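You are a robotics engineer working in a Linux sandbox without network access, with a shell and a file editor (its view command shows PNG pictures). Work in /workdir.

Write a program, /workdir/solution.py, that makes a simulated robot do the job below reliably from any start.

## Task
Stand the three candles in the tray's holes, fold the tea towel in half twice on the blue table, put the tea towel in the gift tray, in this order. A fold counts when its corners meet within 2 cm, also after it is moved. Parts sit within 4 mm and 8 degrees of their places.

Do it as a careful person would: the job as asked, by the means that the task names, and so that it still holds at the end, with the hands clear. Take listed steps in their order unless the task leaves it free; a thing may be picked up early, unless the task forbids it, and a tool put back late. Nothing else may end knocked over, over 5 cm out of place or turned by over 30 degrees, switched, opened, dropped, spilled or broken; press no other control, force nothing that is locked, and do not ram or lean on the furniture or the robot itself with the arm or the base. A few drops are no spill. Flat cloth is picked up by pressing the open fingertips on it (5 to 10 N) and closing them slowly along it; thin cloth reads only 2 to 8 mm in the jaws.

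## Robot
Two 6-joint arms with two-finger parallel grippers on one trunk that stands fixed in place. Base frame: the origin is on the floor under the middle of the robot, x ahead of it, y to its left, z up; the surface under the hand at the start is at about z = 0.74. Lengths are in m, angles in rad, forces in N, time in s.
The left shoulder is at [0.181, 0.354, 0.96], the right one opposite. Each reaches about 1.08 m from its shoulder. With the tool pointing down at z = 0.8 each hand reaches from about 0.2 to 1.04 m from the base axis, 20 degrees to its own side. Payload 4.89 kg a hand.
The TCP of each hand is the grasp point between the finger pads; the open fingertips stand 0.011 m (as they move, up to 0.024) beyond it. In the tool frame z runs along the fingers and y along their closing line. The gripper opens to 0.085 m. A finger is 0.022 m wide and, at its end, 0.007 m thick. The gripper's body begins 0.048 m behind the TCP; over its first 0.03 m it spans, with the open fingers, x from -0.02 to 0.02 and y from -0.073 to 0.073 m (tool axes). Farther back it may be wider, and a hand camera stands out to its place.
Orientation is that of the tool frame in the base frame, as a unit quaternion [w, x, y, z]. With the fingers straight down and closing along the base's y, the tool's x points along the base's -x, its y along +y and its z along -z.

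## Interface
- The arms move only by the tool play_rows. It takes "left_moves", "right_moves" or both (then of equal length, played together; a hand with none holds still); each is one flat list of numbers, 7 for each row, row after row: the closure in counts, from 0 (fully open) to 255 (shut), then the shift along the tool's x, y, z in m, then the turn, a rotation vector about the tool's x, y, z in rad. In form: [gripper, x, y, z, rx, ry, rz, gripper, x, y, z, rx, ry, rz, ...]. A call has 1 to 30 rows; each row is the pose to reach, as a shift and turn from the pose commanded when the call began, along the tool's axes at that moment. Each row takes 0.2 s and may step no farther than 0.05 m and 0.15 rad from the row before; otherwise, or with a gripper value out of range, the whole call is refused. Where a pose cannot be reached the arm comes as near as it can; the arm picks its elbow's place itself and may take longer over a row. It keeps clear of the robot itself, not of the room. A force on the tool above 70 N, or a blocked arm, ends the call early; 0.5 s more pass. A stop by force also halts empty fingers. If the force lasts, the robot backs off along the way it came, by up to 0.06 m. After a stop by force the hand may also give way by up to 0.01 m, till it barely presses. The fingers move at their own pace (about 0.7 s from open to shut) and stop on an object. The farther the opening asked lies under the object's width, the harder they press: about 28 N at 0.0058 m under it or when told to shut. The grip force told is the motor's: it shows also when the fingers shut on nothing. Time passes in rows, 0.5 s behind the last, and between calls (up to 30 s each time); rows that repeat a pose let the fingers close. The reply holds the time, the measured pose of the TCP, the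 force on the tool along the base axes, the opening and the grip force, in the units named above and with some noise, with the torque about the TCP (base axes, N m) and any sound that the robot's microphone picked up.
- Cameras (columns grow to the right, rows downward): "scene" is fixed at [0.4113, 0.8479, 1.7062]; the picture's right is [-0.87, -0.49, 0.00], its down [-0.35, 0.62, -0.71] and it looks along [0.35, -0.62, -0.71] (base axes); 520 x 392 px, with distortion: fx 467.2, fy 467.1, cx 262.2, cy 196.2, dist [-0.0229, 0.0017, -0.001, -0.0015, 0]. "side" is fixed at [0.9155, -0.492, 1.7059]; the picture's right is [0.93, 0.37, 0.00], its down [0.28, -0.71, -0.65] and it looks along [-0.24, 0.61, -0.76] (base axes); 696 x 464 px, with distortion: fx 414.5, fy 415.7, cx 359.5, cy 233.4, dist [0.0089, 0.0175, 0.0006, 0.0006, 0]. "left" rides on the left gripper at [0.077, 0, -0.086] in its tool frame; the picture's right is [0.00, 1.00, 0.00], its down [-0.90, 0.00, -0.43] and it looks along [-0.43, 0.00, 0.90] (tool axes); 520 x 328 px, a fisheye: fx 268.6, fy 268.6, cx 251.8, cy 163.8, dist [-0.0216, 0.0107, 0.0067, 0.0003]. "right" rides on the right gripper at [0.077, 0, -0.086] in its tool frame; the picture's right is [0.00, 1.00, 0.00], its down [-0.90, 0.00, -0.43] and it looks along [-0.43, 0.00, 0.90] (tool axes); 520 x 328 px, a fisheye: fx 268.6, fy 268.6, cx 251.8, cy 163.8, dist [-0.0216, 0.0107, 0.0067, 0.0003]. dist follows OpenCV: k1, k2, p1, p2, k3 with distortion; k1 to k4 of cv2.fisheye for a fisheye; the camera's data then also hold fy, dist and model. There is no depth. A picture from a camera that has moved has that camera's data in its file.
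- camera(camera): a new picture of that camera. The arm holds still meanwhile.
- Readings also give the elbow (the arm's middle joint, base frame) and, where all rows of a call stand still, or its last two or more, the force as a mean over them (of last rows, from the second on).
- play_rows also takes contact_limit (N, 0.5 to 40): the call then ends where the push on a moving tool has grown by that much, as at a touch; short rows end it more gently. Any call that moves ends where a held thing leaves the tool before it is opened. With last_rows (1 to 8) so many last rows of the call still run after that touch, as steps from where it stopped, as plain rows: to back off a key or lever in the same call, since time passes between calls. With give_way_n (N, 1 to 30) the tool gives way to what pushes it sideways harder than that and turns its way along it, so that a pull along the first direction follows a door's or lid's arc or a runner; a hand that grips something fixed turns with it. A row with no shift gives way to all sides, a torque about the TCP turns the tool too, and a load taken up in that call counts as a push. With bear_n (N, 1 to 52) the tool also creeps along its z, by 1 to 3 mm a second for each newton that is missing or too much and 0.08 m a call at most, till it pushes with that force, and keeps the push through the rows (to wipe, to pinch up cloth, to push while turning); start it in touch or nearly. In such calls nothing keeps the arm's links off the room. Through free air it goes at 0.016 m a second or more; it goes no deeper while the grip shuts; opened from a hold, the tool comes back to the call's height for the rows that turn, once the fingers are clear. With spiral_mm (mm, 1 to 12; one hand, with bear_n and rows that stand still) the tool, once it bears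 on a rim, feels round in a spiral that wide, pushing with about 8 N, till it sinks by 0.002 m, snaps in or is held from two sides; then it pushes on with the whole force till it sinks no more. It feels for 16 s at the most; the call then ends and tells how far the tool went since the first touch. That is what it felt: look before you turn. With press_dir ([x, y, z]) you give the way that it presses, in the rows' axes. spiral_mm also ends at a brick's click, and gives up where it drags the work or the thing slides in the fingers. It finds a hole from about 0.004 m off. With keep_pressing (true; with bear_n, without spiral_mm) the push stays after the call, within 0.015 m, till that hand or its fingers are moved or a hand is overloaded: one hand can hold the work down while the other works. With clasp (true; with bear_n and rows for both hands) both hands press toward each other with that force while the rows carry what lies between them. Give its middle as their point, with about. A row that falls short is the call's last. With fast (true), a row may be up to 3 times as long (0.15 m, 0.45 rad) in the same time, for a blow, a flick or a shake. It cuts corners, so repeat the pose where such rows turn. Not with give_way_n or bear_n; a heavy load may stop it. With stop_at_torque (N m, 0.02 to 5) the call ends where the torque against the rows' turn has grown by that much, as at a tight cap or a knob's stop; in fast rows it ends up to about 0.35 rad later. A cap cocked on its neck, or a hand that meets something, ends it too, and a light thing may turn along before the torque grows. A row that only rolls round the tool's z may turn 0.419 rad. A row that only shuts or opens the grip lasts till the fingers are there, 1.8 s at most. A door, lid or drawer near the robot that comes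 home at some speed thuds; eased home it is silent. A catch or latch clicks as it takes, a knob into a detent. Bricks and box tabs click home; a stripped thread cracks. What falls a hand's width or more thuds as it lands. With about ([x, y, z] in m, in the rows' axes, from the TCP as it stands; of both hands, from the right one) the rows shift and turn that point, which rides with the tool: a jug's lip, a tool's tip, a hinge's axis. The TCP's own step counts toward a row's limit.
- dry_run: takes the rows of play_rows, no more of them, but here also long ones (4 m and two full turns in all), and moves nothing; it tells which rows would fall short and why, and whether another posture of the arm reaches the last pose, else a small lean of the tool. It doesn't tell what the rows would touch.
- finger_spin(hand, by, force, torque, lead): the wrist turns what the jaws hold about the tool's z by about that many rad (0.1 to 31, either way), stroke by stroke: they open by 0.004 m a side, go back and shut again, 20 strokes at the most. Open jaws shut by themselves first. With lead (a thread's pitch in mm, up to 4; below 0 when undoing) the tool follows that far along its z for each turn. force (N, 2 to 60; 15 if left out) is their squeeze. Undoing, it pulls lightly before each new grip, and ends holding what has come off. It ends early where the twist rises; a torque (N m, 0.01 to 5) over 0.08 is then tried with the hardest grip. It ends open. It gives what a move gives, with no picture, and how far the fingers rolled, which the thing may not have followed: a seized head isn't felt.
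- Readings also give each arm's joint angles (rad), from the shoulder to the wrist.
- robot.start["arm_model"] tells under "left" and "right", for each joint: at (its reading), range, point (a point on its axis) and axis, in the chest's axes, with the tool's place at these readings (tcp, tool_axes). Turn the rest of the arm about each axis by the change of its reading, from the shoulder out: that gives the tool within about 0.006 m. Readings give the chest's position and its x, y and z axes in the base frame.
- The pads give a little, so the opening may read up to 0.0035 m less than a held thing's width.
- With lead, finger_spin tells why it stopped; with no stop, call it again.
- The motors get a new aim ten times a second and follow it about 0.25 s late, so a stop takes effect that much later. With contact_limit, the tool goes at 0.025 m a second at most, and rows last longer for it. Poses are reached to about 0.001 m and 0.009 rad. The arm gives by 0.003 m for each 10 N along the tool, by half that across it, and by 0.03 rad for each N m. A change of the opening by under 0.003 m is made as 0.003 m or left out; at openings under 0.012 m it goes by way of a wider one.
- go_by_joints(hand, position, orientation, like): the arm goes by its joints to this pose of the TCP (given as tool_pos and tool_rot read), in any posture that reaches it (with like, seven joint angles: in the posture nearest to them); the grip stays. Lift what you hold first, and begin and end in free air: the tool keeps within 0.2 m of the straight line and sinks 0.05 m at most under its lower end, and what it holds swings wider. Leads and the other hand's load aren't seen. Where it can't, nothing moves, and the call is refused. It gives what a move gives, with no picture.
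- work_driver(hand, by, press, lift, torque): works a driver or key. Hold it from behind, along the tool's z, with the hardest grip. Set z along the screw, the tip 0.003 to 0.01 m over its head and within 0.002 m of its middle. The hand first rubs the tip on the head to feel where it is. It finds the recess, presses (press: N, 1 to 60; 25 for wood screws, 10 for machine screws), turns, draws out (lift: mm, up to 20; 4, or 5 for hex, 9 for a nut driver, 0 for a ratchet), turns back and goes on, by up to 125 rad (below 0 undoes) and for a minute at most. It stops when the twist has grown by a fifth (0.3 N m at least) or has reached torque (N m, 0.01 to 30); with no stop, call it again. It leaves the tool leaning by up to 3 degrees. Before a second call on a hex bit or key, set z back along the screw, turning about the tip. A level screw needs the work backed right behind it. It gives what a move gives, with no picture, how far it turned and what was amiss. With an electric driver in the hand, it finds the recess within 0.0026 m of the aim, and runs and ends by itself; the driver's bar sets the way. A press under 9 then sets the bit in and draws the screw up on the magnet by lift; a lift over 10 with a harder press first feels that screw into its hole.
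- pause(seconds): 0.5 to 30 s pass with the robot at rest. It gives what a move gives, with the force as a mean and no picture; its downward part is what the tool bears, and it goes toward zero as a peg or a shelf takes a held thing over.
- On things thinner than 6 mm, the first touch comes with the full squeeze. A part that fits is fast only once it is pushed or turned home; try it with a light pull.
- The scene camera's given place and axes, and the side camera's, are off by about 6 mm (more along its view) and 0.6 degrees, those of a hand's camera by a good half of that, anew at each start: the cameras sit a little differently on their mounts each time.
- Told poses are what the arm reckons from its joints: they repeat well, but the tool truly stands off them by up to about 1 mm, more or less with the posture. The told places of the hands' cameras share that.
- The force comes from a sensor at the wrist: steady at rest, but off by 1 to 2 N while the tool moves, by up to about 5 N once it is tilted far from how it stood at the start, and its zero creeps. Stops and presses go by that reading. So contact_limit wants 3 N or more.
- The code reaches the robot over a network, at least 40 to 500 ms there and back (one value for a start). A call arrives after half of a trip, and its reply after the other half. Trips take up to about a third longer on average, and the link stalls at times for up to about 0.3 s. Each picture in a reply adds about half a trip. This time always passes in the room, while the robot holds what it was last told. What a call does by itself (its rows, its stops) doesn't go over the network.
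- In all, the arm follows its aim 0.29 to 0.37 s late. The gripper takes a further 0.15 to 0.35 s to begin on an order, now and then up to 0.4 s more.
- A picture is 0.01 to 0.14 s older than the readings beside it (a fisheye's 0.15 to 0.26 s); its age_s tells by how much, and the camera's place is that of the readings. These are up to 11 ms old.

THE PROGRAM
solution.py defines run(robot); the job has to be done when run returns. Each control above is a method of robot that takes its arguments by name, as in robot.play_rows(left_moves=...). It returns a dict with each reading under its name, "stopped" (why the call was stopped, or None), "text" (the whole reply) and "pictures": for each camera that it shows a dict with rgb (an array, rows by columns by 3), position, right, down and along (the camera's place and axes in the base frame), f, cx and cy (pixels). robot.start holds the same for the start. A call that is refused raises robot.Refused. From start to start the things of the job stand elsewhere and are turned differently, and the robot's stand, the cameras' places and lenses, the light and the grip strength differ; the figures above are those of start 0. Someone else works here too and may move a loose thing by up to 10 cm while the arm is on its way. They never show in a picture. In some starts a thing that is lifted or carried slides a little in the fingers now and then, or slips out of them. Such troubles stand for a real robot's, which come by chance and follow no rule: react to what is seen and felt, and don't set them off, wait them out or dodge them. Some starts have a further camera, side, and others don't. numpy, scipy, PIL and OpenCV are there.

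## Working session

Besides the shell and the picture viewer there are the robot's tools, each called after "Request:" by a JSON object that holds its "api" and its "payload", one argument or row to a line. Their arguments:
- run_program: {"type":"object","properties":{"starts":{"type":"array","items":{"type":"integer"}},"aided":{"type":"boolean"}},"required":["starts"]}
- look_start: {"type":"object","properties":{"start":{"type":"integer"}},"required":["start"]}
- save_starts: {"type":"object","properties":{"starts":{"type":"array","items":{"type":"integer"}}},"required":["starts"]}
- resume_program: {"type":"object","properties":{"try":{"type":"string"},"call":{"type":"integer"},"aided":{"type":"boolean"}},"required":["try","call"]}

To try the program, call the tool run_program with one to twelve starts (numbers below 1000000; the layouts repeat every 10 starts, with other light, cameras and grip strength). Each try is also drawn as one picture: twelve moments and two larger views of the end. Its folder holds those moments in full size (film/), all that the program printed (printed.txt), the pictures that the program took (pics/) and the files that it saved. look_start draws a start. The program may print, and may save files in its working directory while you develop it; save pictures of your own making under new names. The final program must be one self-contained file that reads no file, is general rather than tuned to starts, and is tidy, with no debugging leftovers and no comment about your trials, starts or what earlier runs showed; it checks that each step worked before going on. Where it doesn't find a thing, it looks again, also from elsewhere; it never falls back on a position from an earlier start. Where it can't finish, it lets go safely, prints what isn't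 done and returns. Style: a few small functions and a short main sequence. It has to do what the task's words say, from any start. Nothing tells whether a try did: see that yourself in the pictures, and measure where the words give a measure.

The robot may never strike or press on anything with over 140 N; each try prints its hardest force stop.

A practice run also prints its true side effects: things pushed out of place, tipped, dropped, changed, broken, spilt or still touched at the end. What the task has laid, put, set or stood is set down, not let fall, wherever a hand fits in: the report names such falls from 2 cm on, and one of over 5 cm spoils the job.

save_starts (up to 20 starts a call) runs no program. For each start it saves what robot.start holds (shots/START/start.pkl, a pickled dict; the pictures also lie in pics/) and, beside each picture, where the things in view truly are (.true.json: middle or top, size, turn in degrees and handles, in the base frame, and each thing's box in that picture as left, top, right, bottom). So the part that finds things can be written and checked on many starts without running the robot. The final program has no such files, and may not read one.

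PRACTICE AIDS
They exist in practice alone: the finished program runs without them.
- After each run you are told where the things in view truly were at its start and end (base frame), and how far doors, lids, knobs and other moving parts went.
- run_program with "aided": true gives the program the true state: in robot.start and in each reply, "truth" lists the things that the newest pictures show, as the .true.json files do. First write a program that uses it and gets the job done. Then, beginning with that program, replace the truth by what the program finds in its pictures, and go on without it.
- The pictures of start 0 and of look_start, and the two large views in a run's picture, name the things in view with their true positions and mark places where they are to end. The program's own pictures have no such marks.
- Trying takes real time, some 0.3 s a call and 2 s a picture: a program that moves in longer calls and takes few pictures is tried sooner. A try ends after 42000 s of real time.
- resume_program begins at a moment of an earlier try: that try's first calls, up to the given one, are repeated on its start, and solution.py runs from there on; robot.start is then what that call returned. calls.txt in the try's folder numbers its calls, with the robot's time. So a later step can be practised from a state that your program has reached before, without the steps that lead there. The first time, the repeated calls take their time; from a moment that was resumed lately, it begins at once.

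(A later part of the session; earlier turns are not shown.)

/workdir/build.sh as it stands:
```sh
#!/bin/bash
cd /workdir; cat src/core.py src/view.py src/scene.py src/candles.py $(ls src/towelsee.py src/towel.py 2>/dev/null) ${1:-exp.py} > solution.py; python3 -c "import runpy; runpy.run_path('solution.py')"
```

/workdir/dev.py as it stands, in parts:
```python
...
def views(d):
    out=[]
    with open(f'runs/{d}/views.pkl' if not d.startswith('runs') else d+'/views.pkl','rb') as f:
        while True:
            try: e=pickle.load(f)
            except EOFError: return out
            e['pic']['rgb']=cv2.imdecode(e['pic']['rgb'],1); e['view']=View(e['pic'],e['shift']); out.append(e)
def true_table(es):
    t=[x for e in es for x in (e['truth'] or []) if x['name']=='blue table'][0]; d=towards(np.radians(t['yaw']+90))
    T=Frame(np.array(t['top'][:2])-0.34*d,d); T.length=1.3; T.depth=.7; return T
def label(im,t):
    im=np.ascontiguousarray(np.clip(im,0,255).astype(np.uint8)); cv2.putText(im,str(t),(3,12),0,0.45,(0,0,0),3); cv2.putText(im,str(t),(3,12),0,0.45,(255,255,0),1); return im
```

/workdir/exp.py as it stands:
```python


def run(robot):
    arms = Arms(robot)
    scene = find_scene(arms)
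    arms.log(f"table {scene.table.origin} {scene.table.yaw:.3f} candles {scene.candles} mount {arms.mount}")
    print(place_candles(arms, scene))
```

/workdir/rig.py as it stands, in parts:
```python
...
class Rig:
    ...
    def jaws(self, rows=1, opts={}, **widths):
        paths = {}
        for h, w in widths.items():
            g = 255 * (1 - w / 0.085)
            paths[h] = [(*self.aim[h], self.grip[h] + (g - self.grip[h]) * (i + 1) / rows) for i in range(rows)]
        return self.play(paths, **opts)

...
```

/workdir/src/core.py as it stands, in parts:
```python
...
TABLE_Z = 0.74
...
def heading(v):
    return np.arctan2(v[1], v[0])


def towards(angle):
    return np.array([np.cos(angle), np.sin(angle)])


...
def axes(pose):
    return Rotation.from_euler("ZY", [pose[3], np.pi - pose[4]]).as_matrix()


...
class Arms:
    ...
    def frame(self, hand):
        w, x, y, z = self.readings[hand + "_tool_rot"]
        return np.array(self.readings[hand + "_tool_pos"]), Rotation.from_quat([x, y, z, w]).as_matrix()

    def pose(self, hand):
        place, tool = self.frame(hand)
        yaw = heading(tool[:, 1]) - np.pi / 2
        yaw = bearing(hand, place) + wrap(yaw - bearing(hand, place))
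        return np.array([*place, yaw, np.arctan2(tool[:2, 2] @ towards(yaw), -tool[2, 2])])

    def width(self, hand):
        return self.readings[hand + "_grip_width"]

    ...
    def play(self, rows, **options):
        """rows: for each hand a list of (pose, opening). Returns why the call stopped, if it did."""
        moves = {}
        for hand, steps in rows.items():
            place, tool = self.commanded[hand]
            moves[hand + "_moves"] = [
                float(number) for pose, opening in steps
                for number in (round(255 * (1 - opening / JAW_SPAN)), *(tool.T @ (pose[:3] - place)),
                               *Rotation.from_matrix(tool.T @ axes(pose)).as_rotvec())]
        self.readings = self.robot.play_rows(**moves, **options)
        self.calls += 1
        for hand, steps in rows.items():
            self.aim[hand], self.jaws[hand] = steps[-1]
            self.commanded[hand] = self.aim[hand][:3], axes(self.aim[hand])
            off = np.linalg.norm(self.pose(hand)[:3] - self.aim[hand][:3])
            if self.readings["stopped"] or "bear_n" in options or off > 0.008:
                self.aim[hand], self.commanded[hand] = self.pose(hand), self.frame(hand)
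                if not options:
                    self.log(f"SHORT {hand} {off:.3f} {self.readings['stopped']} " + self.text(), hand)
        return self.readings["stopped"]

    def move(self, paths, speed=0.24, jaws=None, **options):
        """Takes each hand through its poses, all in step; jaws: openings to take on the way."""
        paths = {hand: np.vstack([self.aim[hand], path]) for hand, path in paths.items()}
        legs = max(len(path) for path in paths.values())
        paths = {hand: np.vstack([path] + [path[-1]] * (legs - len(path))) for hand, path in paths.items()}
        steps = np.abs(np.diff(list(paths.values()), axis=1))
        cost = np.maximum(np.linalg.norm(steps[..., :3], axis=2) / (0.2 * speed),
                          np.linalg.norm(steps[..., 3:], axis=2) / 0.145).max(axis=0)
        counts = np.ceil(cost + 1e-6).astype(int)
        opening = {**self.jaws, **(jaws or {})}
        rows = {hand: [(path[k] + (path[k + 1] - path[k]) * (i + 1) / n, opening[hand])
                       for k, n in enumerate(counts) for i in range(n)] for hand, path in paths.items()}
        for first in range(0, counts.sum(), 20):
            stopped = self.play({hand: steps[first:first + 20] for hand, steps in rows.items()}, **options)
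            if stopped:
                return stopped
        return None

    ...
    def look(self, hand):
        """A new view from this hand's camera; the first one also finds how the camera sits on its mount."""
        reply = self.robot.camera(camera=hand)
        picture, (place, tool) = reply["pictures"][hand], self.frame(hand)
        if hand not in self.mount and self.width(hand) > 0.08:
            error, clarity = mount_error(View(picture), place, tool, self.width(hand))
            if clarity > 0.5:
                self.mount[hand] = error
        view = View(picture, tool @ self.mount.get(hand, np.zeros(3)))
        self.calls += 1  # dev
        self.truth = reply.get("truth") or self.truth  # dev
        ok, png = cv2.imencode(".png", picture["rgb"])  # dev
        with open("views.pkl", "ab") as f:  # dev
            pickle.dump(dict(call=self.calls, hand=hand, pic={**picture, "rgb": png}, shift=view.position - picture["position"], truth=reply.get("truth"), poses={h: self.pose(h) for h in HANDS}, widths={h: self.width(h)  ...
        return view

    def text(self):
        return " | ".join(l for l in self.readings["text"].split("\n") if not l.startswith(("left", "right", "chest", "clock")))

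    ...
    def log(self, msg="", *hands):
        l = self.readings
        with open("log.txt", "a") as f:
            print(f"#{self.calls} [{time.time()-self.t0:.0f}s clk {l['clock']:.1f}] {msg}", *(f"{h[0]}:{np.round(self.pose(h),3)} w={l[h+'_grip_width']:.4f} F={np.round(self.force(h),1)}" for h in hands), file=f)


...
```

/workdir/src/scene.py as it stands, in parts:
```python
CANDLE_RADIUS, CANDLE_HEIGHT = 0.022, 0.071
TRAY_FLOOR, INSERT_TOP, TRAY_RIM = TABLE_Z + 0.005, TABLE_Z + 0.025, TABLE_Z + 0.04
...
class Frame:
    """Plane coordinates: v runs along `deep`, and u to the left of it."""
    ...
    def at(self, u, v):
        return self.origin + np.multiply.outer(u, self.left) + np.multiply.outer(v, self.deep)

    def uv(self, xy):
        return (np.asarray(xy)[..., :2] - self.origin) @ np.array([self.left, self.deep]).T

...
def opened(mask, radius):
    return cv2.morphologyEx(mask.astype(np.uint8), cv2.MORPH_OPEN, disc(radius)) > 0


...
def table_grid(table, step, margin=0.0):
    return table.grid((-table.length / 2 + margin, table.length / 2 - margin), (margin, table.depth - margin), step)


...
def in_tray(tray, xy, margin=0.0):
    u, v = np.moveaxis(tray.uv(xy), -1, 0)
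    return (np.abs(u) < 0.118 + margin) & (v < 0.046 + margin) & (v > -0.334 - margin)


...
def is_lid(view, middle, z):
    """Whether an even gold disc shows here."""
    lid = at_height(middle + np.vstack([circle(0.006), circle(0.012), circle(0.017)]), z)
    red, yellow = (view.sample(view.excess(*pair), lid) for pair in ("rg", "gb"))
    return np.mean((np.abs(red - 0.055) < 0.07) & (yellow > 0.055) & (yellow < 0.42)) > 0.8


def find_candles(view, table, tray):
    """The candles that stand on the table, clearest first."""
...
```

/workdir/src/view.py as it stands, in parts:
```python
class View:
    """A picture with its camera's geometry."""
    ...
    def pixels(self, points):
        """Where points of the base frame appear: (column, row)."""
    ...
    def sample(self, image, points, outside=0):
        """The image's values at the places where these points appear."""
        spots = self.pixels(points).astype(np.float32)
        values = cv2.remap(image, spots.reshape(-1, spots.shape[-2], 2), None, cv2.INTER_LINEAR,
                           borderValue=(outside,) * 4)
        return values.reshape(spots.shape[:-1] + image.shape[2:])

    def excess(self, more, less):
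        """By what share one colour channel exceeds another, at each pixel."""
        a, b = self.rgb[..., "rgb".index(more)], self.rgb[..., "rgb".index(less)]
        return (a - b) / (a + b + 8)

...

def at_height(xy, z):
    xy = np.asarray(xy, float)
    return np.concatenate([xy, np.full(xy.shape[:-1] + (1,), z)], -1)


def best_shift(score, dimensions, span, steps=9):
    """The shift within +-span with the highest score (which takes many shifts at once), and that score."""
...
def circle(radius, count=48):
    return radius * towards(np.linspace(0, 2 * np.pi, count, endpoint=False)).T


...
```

View /workdir/pics/m.png

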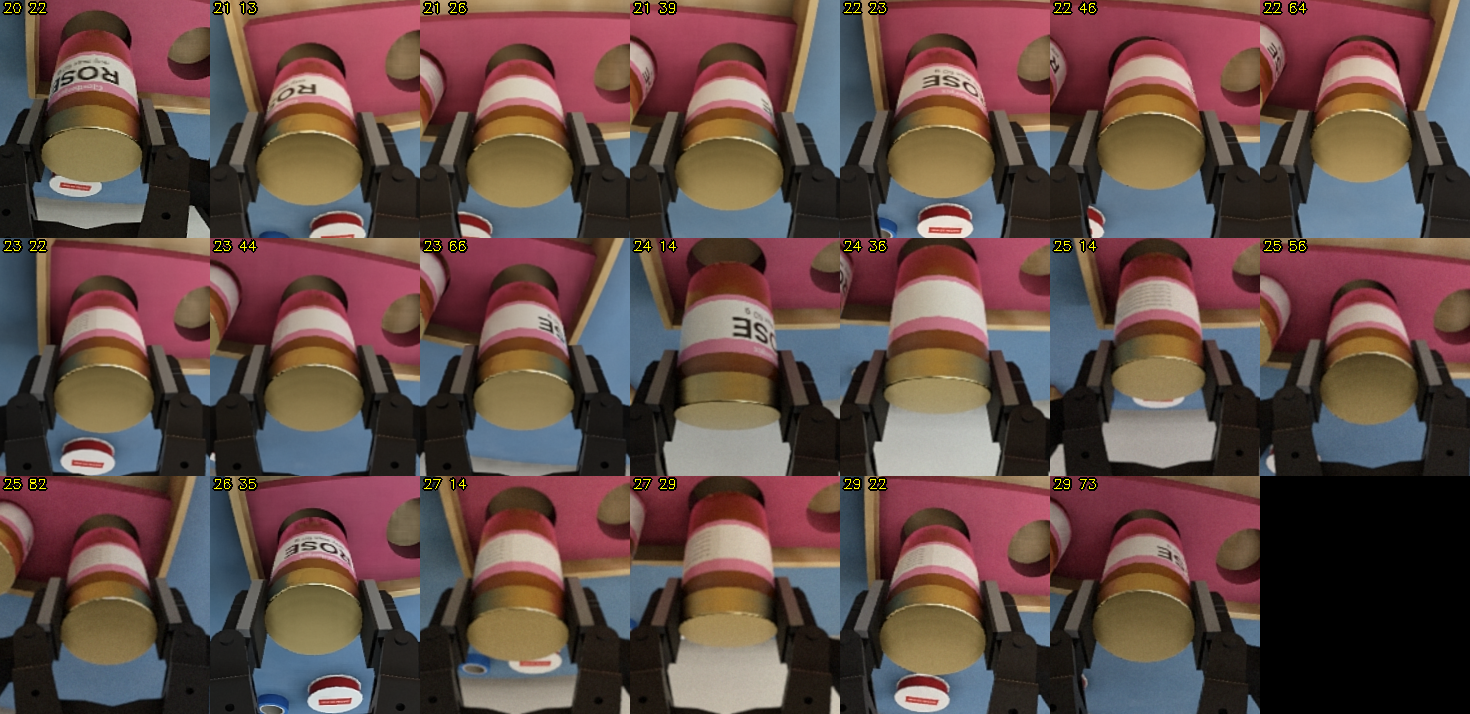

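```bash
cd /workdir
python3 - <<'E'
s=open('src/core.py').read()
a=s.index("            self.aim[hand], self.jaws[hand] = steps[-1]"); b=s.index('        return self.readings["stopped"]')
s=s[:a]+'''            self.aim[hand], self.jaws[hand] = steps[-1]
            self.commanded[hand] = self.aim[hand][:3], axes(self.aim[hand])
            place, tool = self.frame(hand)
            off = np.linalg.norm(place - self.aim[hand][:3])
            if off > 0.0012 or np.abs(tool - self.commanded[hand][1]).max() > 0.008:
                self.aim[hand], self.commanded[hand] = self.pose(hand), (place, tool)
            if not options and (off > 0.008 or self.readings["stopped"]):  # dev
                self.log(f"SHORT {off:.3f} " + self.text(), hand)  # dev
'''+s[b:]
s=s.replace('''        view = View(picture, tool @ self.mount.get(hand, np.zeros(3)))
''','''        view = View(picture, tool @ self.mount.get(hand, np.zeros(3)))
        view.hide_fingers(place, tool, self.width(hand))
''')
s=s.replace("for first in range(0, counts.sum(), 20):","for first in range(0, counts.sum(), 30):").replace("steps[first:first + 20]","steps[first:first + 30]")
open('src/core.py','w').write(s)
s=open('src/view.py').read()
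s=s.replace('''+ shift

''','''+ shift
        self.clear = np.ones(self.rgb.shape[:2], np.float32)

    def hide_fingers(self, place, tool, width):
        """Marks the pixels that the hand's own fingers cover, and those outside the lens's circle."""
        pad, tip = width / 2, 0.026 - 1.8 * width ** 2
        finger = np.array([[x * half, y, z] for x in (-1, 1) for half, y, z in (
            (0.013, pad - 0.002, tip), (0.013, pad + 0.01, tip), (0.02, pad + 0.04, tip - 0.035),
            (0.02, pad - 0.002, -0.045), (0.02, pad + 0.06, -0.06))])
        for side in (1, -1):
            outline = cv2.convexHull(np.int32(self.pixels(place + finger * [1, side, 1] @ tool.T)))
            cv2.fillConvexPoly(self.clear, outline, 0)
        rows, columns = np.indices(self.clear.shape)
        self.clear[(np.hypot(columns - self.lens["cx"], rows - self.lens["cy"]) > 1.05 * self.lens["f"])
                   | (rows > 0.9 * len(rows))] = 0

''',1)
s=s.replace('''

def at_height''','''
    def amber(self):
        """From 0 to 1: how much each pixel looks like the candles' glass."""
        return np.clip(np.minimum((self.excess("r", "g") - 0.15) / 0.06, (self.excess("g", "b") - 0.01) / 0.08), 0, 1)


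def at_height''',1)
open('src/view.py','w').write(s)
s=open('src/scene.py').read()
s=s.replace('''    return np.mean((np.abs(red - 0.055) < 0.07) & (yellow > 0.055) & (yellow < 0.42)) > 0.8''','''    return np.mean((np.abs(red - 0.055) < 0.07) & (yellow > 0) & (yellow < 0.42)) > 0.85 and np.mean(yellow > 0.07) > 0.3''')
s+='''

def find_fallen(view, table, tray):
    """A candle that lies on its side: its middle and the direction of its foot; or None."""
    grid = table_grid(table, 0.003, 0.012)
    amber, blue = view.amber() * view.clear, view.blue()
    glass = opened(view.sample(amber, at_height(grid, TABLE_Z + 1.6 * CANDLE_RADIUS)) > 0.5, 1)
    pale = np.clip(1 - np.abs(view.excess("r", "b")) / 0.2, 0, 1) * (1 - blue) * view.clear
    labels, count = ndimage.label(glass)
    fits = []
    for index in np.argsort(-np.bincount(labels.ravel())[1:])[:4] + 1:
        spot = grid[labels == index].mean(axis=0)
        z = (TRAY_FLOOR if in_tray(tray, spot) else TABLE_Z) + CANDLE_RADIUS

        def likeness(shifts):
            """shifts: x, y and a hundredth of the foot's direction."""
            foot = towards(100 * shifts[:, 2] + turn).T[:, None]
            middle = (spot + shifts[:, :2])[:, None] + offset * foot

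            def band(image, lengthwise, sideways, lift):
                a, b = (np.ravel(values)[:, None] for values in np.meshgrid(lengthwise, sideways))
                points = at_height(middle + a * foot + b * foot[..., ::-1] * [-1, 1], z + lift)
                return view.sample(image, points).mean(axis=1)

            top, whole = ([-0.012, -0.004, 0.004, 0.012], 0.018), np.linspace(-0.028, 0.028, 6)
            return (band(amber, [0.019, 0.025, 0.031], *top) + band(pale, [-0.008, 0, 0.008], *top)
                    + 0.5 * (band(amber, [-0.021], *top) - band(amber, [-0.032], *top))
                    + band(blue, whole, [-0.026, 0.026], 0) - band(blue, whole, [-0.018, 0.018], 0)
                    + 0.5 * (band(blue, [-0.04, 0.04], *top) - band(blue, [-0.032, 0.032], *top)))

        offset = -0.025
        for turn in np.arange(0, 2 * np.pi, 0.6):
            shift, score = best_shift(likeness, 3, 0.008, 7)
            foot = towards(100 * shift[2] + turn)
            fits.append((score, spot + shift[:2] + offset * foot, foot))
    score, middle, foot = max(fits, key=lambda fit: fit[0], default=(0, None, None))
    view.score = score  # dev
    return (middle, foot) if score > 1.9 else None


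def held_lid_height(view, pose):
    """How high the lid of the candle between the fingers is, from where its far rim shows."""
    heights = pose[2] + np.arange(-0.02, 0.03, 0.001)
    rim = pose[:2] + CANDLE_RADIUS * towards(pose[3])
    gold = view.sample(view.excess("g", "b"), np.column_stack([np.tile(rim, (len(heights), 1)), heights]))
    return heights[np.cumsum(np.sign(gold - 0.09)).argmax()]
'''
open('src/scene.py','w').write(s)
s=open('dev.py').read()
s=s.replace("out.append(e)","p=e['poses'][e['hand']]; e['view'].hide_fingers(p[:3],axes(p),e['widths'][e['hand']]); out.append(e)")
open('dev.py','w').write(s)
E
cat > t1.py <<'E'
from dev import *
ims=[];errs=[];nf=0;ns=0;neg=[]
for d in sorted(glob.glob('runs/007_*')):
    es=views(d); T=true_table(es); tray=Frame(T.at(-.335,.369),T.deep)
    for e in es:
        v=e['view']; cs=[c for c in e['truth'] if 'candle' in c['name']]
        if e['hand']=='right' and 0.04<e['widths']['right']<0.05:
            p=e['poses']['right']; c=min([np.array(c['centre']) for c in cs],key=lambda c:np.linalg.norm(c-p[:3]))
            errs.append(round((held_lid_height(v,p)-c[2]-0.0355)*1000)); continue
        st=[np.array(c['centre'][:2]) for c in cs if c['tilt']<10 and not in_tray(tray,c['centre'][:2])]
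        f=find_candles(v,T,tray)
        for c in f:
            if np.linalg.norm(c-v.position[:2])<.65 and min([np.linalg.norm(c-k) for k in st]+[9])>0.015: print('FP',d,e['call'],T.uv(c))
        for k in st:
            if np.linalg.norm(k-v.position[:2])<.4 and v.sample(v.clear,at_height(k+circle(.03),.811)).min()>.5 and min([np.linalg.norm(c-k) for c in f]+[9])>0.015: print('MISS',d,e['call'],T.uv(k))
        ly=[c for c in cs if c['tilt']>30]
        t0=time.time(); r=find_fallen(v,T,tray)
        if ly:
            if r is None: print(d[-2:],e['call'],'none',round(v.score,2)); continue
            c=min(ly,key=lambda c:np.linalg.norm(r[0]-c['centre'][:2]))
            print(d[-2:],e['call'],((r[0]-c['centre'][:2])*1000).round(),round(np.degrees(heading(r[1]))),c['yaw'],round(v.score,2),f'{time.time()-t0:.1f}s')
            im=v.rgb*(0.6+0.4*v.clear[...,None]); px=v.pixels(at_height([r[0],r[0]+0.05*r[1]],.762)).astype(int); cv2.arrowedLine(im,tuple(px[0]),tuple(px[1]),(0,255,0),1); ims.append(label(im,d[-2:]+' '+str(e['call'])))
        else: neg.append((round(float(v.score),2),len(st)))
print(errs); print(sorted(neg)[-12:]); grid(ims[:9],3)
E
python3 t1.py
```

```text
FP runs/007_start20 3 [-0.5391  0.5452]
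FP runs/007_start24 3 [-0.5289  0.5395]
26 13 [ 1. -0.] 114 -163.0 3.2 0.5s
26 17 none 0
26 19 [-3. -2.] 107 -163.0 3.68 0.5s
26 28 none 1.86
26 41 none 0.85
26 43 none 1.77
26 52 none 0
26 58 [1. 1.] -67 20.0 2.9 0.3s
26 62 none 0.88
26 64 [-4.  1.] -70 20.0 3.57 0.5s
26 65 [-0.  4.] -72 20.0 1.96 0.5s
27 52 [-6. -9.] 151 -115.0 2.66 0.6s
27 56 none 1.72
27 58 none 1.36
27 59 none 1.83
FP runs/007_start28 3 [-0.5392  0.5472]
[-2, -2, -2, -2, -3, -7, -4, -1, -1, -2, -4, -5, -1, -2, 0, -2, -2, -2, -2, -3]
[(1.77, 3), (1.8, 2), (1.8, 3), (1.87, 3), (1.89, 2), (1.92, 2), (1.93, 3), (1.98, 2), (2.0, 3), (2.02, 2), (2.07, 3), (2.28, 2)]
```

View /workdir/pics/m.png

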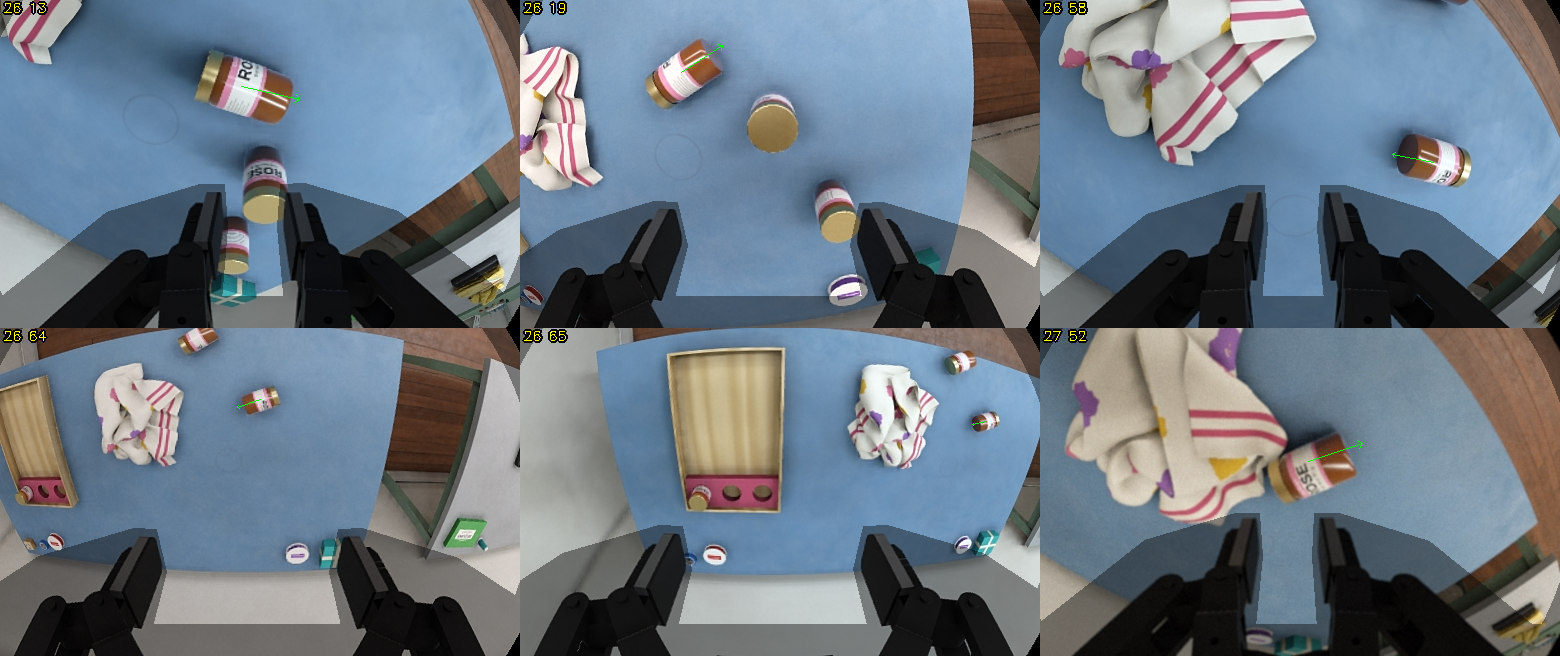

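```bash
cd /workdir && ls && cat build.sh && wc -l src/*.py && cat src/core.py
```

```text
build.sh
dev.py
exp.py
kin_check.py
mont.py
pics
rig.py
runs
shots
solution.py
src
start0
t1.py
t2.py
#!/bin/bash
cd /workdir; cat src/core.py src/view.py src/scene.py src/candles.py $(ls src/towelsee.py src/towel.py 2>/dev/null) ${1:-exp.py} > solution.py; python3 -c "import runpy; runpy.run_path('solution.py')"
  206 src/candles.py
  178 src/core.py
  168 src/scene.py
  112 src/view.py
  664 total
import time, pickle
import cv2
import numpy as np
from scipy import ndimage, optimize, spatial
from scipy.spatial.transform import Rotation
np.set_printoptions(precision=4, suppress=True)

HANDS = ("left", "right")
OTHER = {"left": "right", "right": "left"}
SIDE = {"left": 1, "right": -1}
TABLE_Z = 0.74
JAW_SPAN = 0.085
CAMERA_MOUNT = np.array([0.077, 0.0, -0.086])


def unit(v):
    return np.asarray(v, float) / np.linalg.norm(v)


def wrap(angle, period=2 * np.pi):
    return (angle + period / 2) % period - period / 2


def heading(v):
    return np.arctan2(v[1], v[0])


def towards(angle):
    return np.array([np.cos(angle), np.sin(angle)])


def across(v):
    return np.array([-v[1], v[0]])


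# A pose is [x, y, z, yaw, tilt]: the fingers lean by tilt from straight down
# towards the direction yaw, and close at right angles to that direction.

def axes(pose):
    return Rotation.from_euler("ZY", [pose[3], np.pi - pose[4]]).as_matrix()


def arm_base(hand):
    return np.array([0.06, 0.42 * SIDE[hand], 0.96])


def bearing(hand, xy):
    return heading(np.asarray(xy)[:2] - arm_base(hand)[:2])


def spare_reach(hand, pose):
    """How far the arm is from being stretched out; negative where it can't take the pose."""
    tool = axes(pose)
    wrist = pose[:3] - 0.242 * tool[:, 2] - arm_base(hand)
    swing = heading(wrist) + SIDE[hand] * np.arcsin(min(0.134 / np.hypot(*wrist[:2]), 1))
    normal = np.array([-np.sin(swing), np.cos(swing), 0])
    link = np.cross(tool[:, 2], normal)
    roll = np.arctan2(normal @ tool[:, 0], normal @ tool[:, 1])
    if abs(roll) > 2.95 or np.linalg.norm(link) < 0.3:
        return -1.0
    forearm_end = wrist - 0.1 * unit(link)
    return 0.817 - np.sqrt(max(forearm_end @ forearm_end - 0.134 ** 2, 0))


class Arms:
    """Moves the hands along straight lines and keeps the newest readings."""

    def __init__(self, robot):
        self.robot, self.readings = robot, robot.start
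        self.aim = {hand: self.pose(hand) for hand in HANDS}
        self.jaws = {hand: (0.0 if self.readings[hand + "_grip_force"] > 8 else min(self.width(hand), JAW_SPAN)) for hand in HANDS}
        self.commanded = {hand: self.frame(hand) for hand in HANDS}
        self.t0 = time.time()
        self.truth = robot.start.get("truth")
        self.calls = 0
        self.tag = ""
        self.mount = {}

    def frame(self, hand):
        w, x, y, z = self.readings[hand + "_tool_rot"]
        return np.array(self.readings[hand + "_tool_pos"]), Rotation.from_quat([x, y, z, w]).as_matrix()

    def pose(self, hand):
        place, tool = self.frame(hand)
        yaw = heading(tool[:, 1]) - np.pi / 2
        yaw = bearing(hand, place) + wrap(yaw - bearing(hand, place))
        return np.array([*place, yaw, np.arctan2(tool[:2, 2] @ towards(yaw), -tool[2, 2])])

    def width(self, hand):
        return self.readings[hand + "_grip_width"]

    def force(self, hand):
        return np.array(self.readings.get(hand + "_mean force", self.readings[hand + "_wrist_force"]))

    def play(self, rows, **options):
        """rows: for each hand a list of (pose, opening). Returns why the call stopped, if it did."""
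        moves = {}
        for hand, steps in rows.items():
            place, tool = self.commanded[hand]
            moves[hand + "_moves"] = [
                float(number) for pose, opening in steps
                for number in (round(255 * (1 - opening / JAW_SPAN)), *(tool.T @ (pose[:3] - place)),
                               *Rotation.from_matrix(tool.T @ axes(pose)).as_rotvec())]
        self.readings = self.robot.play_rows(**moves, **options)
        self.calls += 1
        for hand, steps in rows.items():
            self.aim[hand], self.jaws[hand] = steps[-1]
            self.commanded[hand] = self.aim[hand][:3], axes(self.aim[hand])
            place, tool = self.frame(hand)
            off = np.linalg.norm(place - self.aim[hand][:3])
            if off > 0.0012 or np.abs(tool - self.commanded[hand][1]).max() > 0.008:
                self.aim[hand], self.commanded[hand] = self.pose(hand), (place, tool)
            if not options and (off > 0.008 or self.readings["stopped"]):  # dev
                self.log(f"SHORT {off:.3f} " + self.text(), hand)  # dev
        return self.readings["stopped"]

    def move(self, paths, speed=0.24, jaws=None, **options):
        """Takes each hand through its poses, all in step; jaws: openings to take on the way."""
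        paths = {hand: np.vstack([self.aim[hand], path]) for hand, path in paths.items()}
        legs = max(len(path) for path in paths.values())
        paths = {hand: np.vstack([path] + [path[-1]] * (legs - len(path))) for hand, path in paths.items()}
        steps = np.abs(np.diff(list(paths.values()), axis=1))
        cost = np.maximum(np.linalg.norm(steps[..., :3], axis=2) / (0.2 * speed),
                          np.linalg.norm(steps[..., 3:], axis=2) / 0.145).max(axis=0)
        counts = np.ceil(cost + 1e-6).astype(int)
        opening = {**self.jaws, **(jaws or {})}
        rows = {hand: [(path[k] + (path[k + 1] - path[k]) * (i + 1) / n, opening[hand])
                       for k, n in enumerate(counts) for i in range(n)] for hand, path in paths.items()}
        for first in range(0, counts.sum(), 30):
            stopped = self.play({hand: steps[first:first + 30] for hand, steps in rows.items()}, **options)
            if stopped:
                return stopped
        return None

    def grip(self, openings, rows=1, **options):
        """Brings the jaws to these openings in so many rows."""
        return self.play({hand: [(self.aim[hand], w) for w in np.linspace(self.jaws[hand], opening, rows + 1)[1:]]
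                          for hand, opening in openings.items()}, **options)

    def look(self, hand):
        """A new view from this hand's camera; the first one also finds how the camera sits on its mount."""
        reply = self.robot.camera(camera=hand)
        picture, (place, tool) = reply["pictures"][hand], self.frame(hand)
        if hand not in self.mount and self.width(hand) > 0.08:
            error, clarity = mount_error(View(picture), place, tool, self.width(hand))
            if clarity > 0.5:
                self.mount[hand] = error
        view = View(picture, tool @ self.mount.get(hand, np.zeros(3)))
        view.hide_fingers(place, tool, self.width(hand))
        self.calls += 1  # dev
        self.truth = reply.get("truth") or self.truth  # dev
        ok, png = cv2.imencode(".png", picture["rgb"])  # dev
        with open("views.pkl", "ab") as f:  # dev
            pickle.dump(dict(call=self.calls, hand=hand, pic={**picture, "rgb": png}, shift=view.position - picture["position"], truth=reply.get("truth"), poses={h: self.pose(h) for h in HANDS}, widths={h: self.width(h) for h in HANDS}, tag=self.tag), f)  # dev
        return view

    def text(self):
        return " | ".join(l for l in self.readings["text"].split("\n") if not l.startswith(("left", "right", "chest", "clock")))

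    def thing(self, name):
        return [x for x in self.truth if x["name"] == name]

    def log(self, msg="", *hands):
        l = self.readings
        with open("log.txt", "a") as f:
            print(f"#{self.calls} [{time.time()-self.t0:.0f}s clk {l['clock']:.1f}] {msg}", *(f"{h[0]}:{np.round(self.pose(h),3)} w={l[h+'_grip_width']:.4f} F={np.round(self.force(h),1)}" for h in hands), file=f)


def view_pose(hand, target, distance, yaw=None, slant=0.2, offset=0.2):
    """The steepest reachable pose whose camera has the target in the clear part of its picture."""
    yaw = bearing(hand, target) if yaw is None else yaw
    for slant in np.arange(slant, 1.2, 0.05):
        pose = np.array([0, 0, 0, yaw, slant - offset])
        sight = np.array([*(np.sin(slant) * towards(yaw)), -np.cos(slant)])
        pose[:3] = target - distance * sight - axes(pose) @ CAMERA_MOUNT
        if spare_reach(hand, pose) > 0.02:
            return pose
    return None
```

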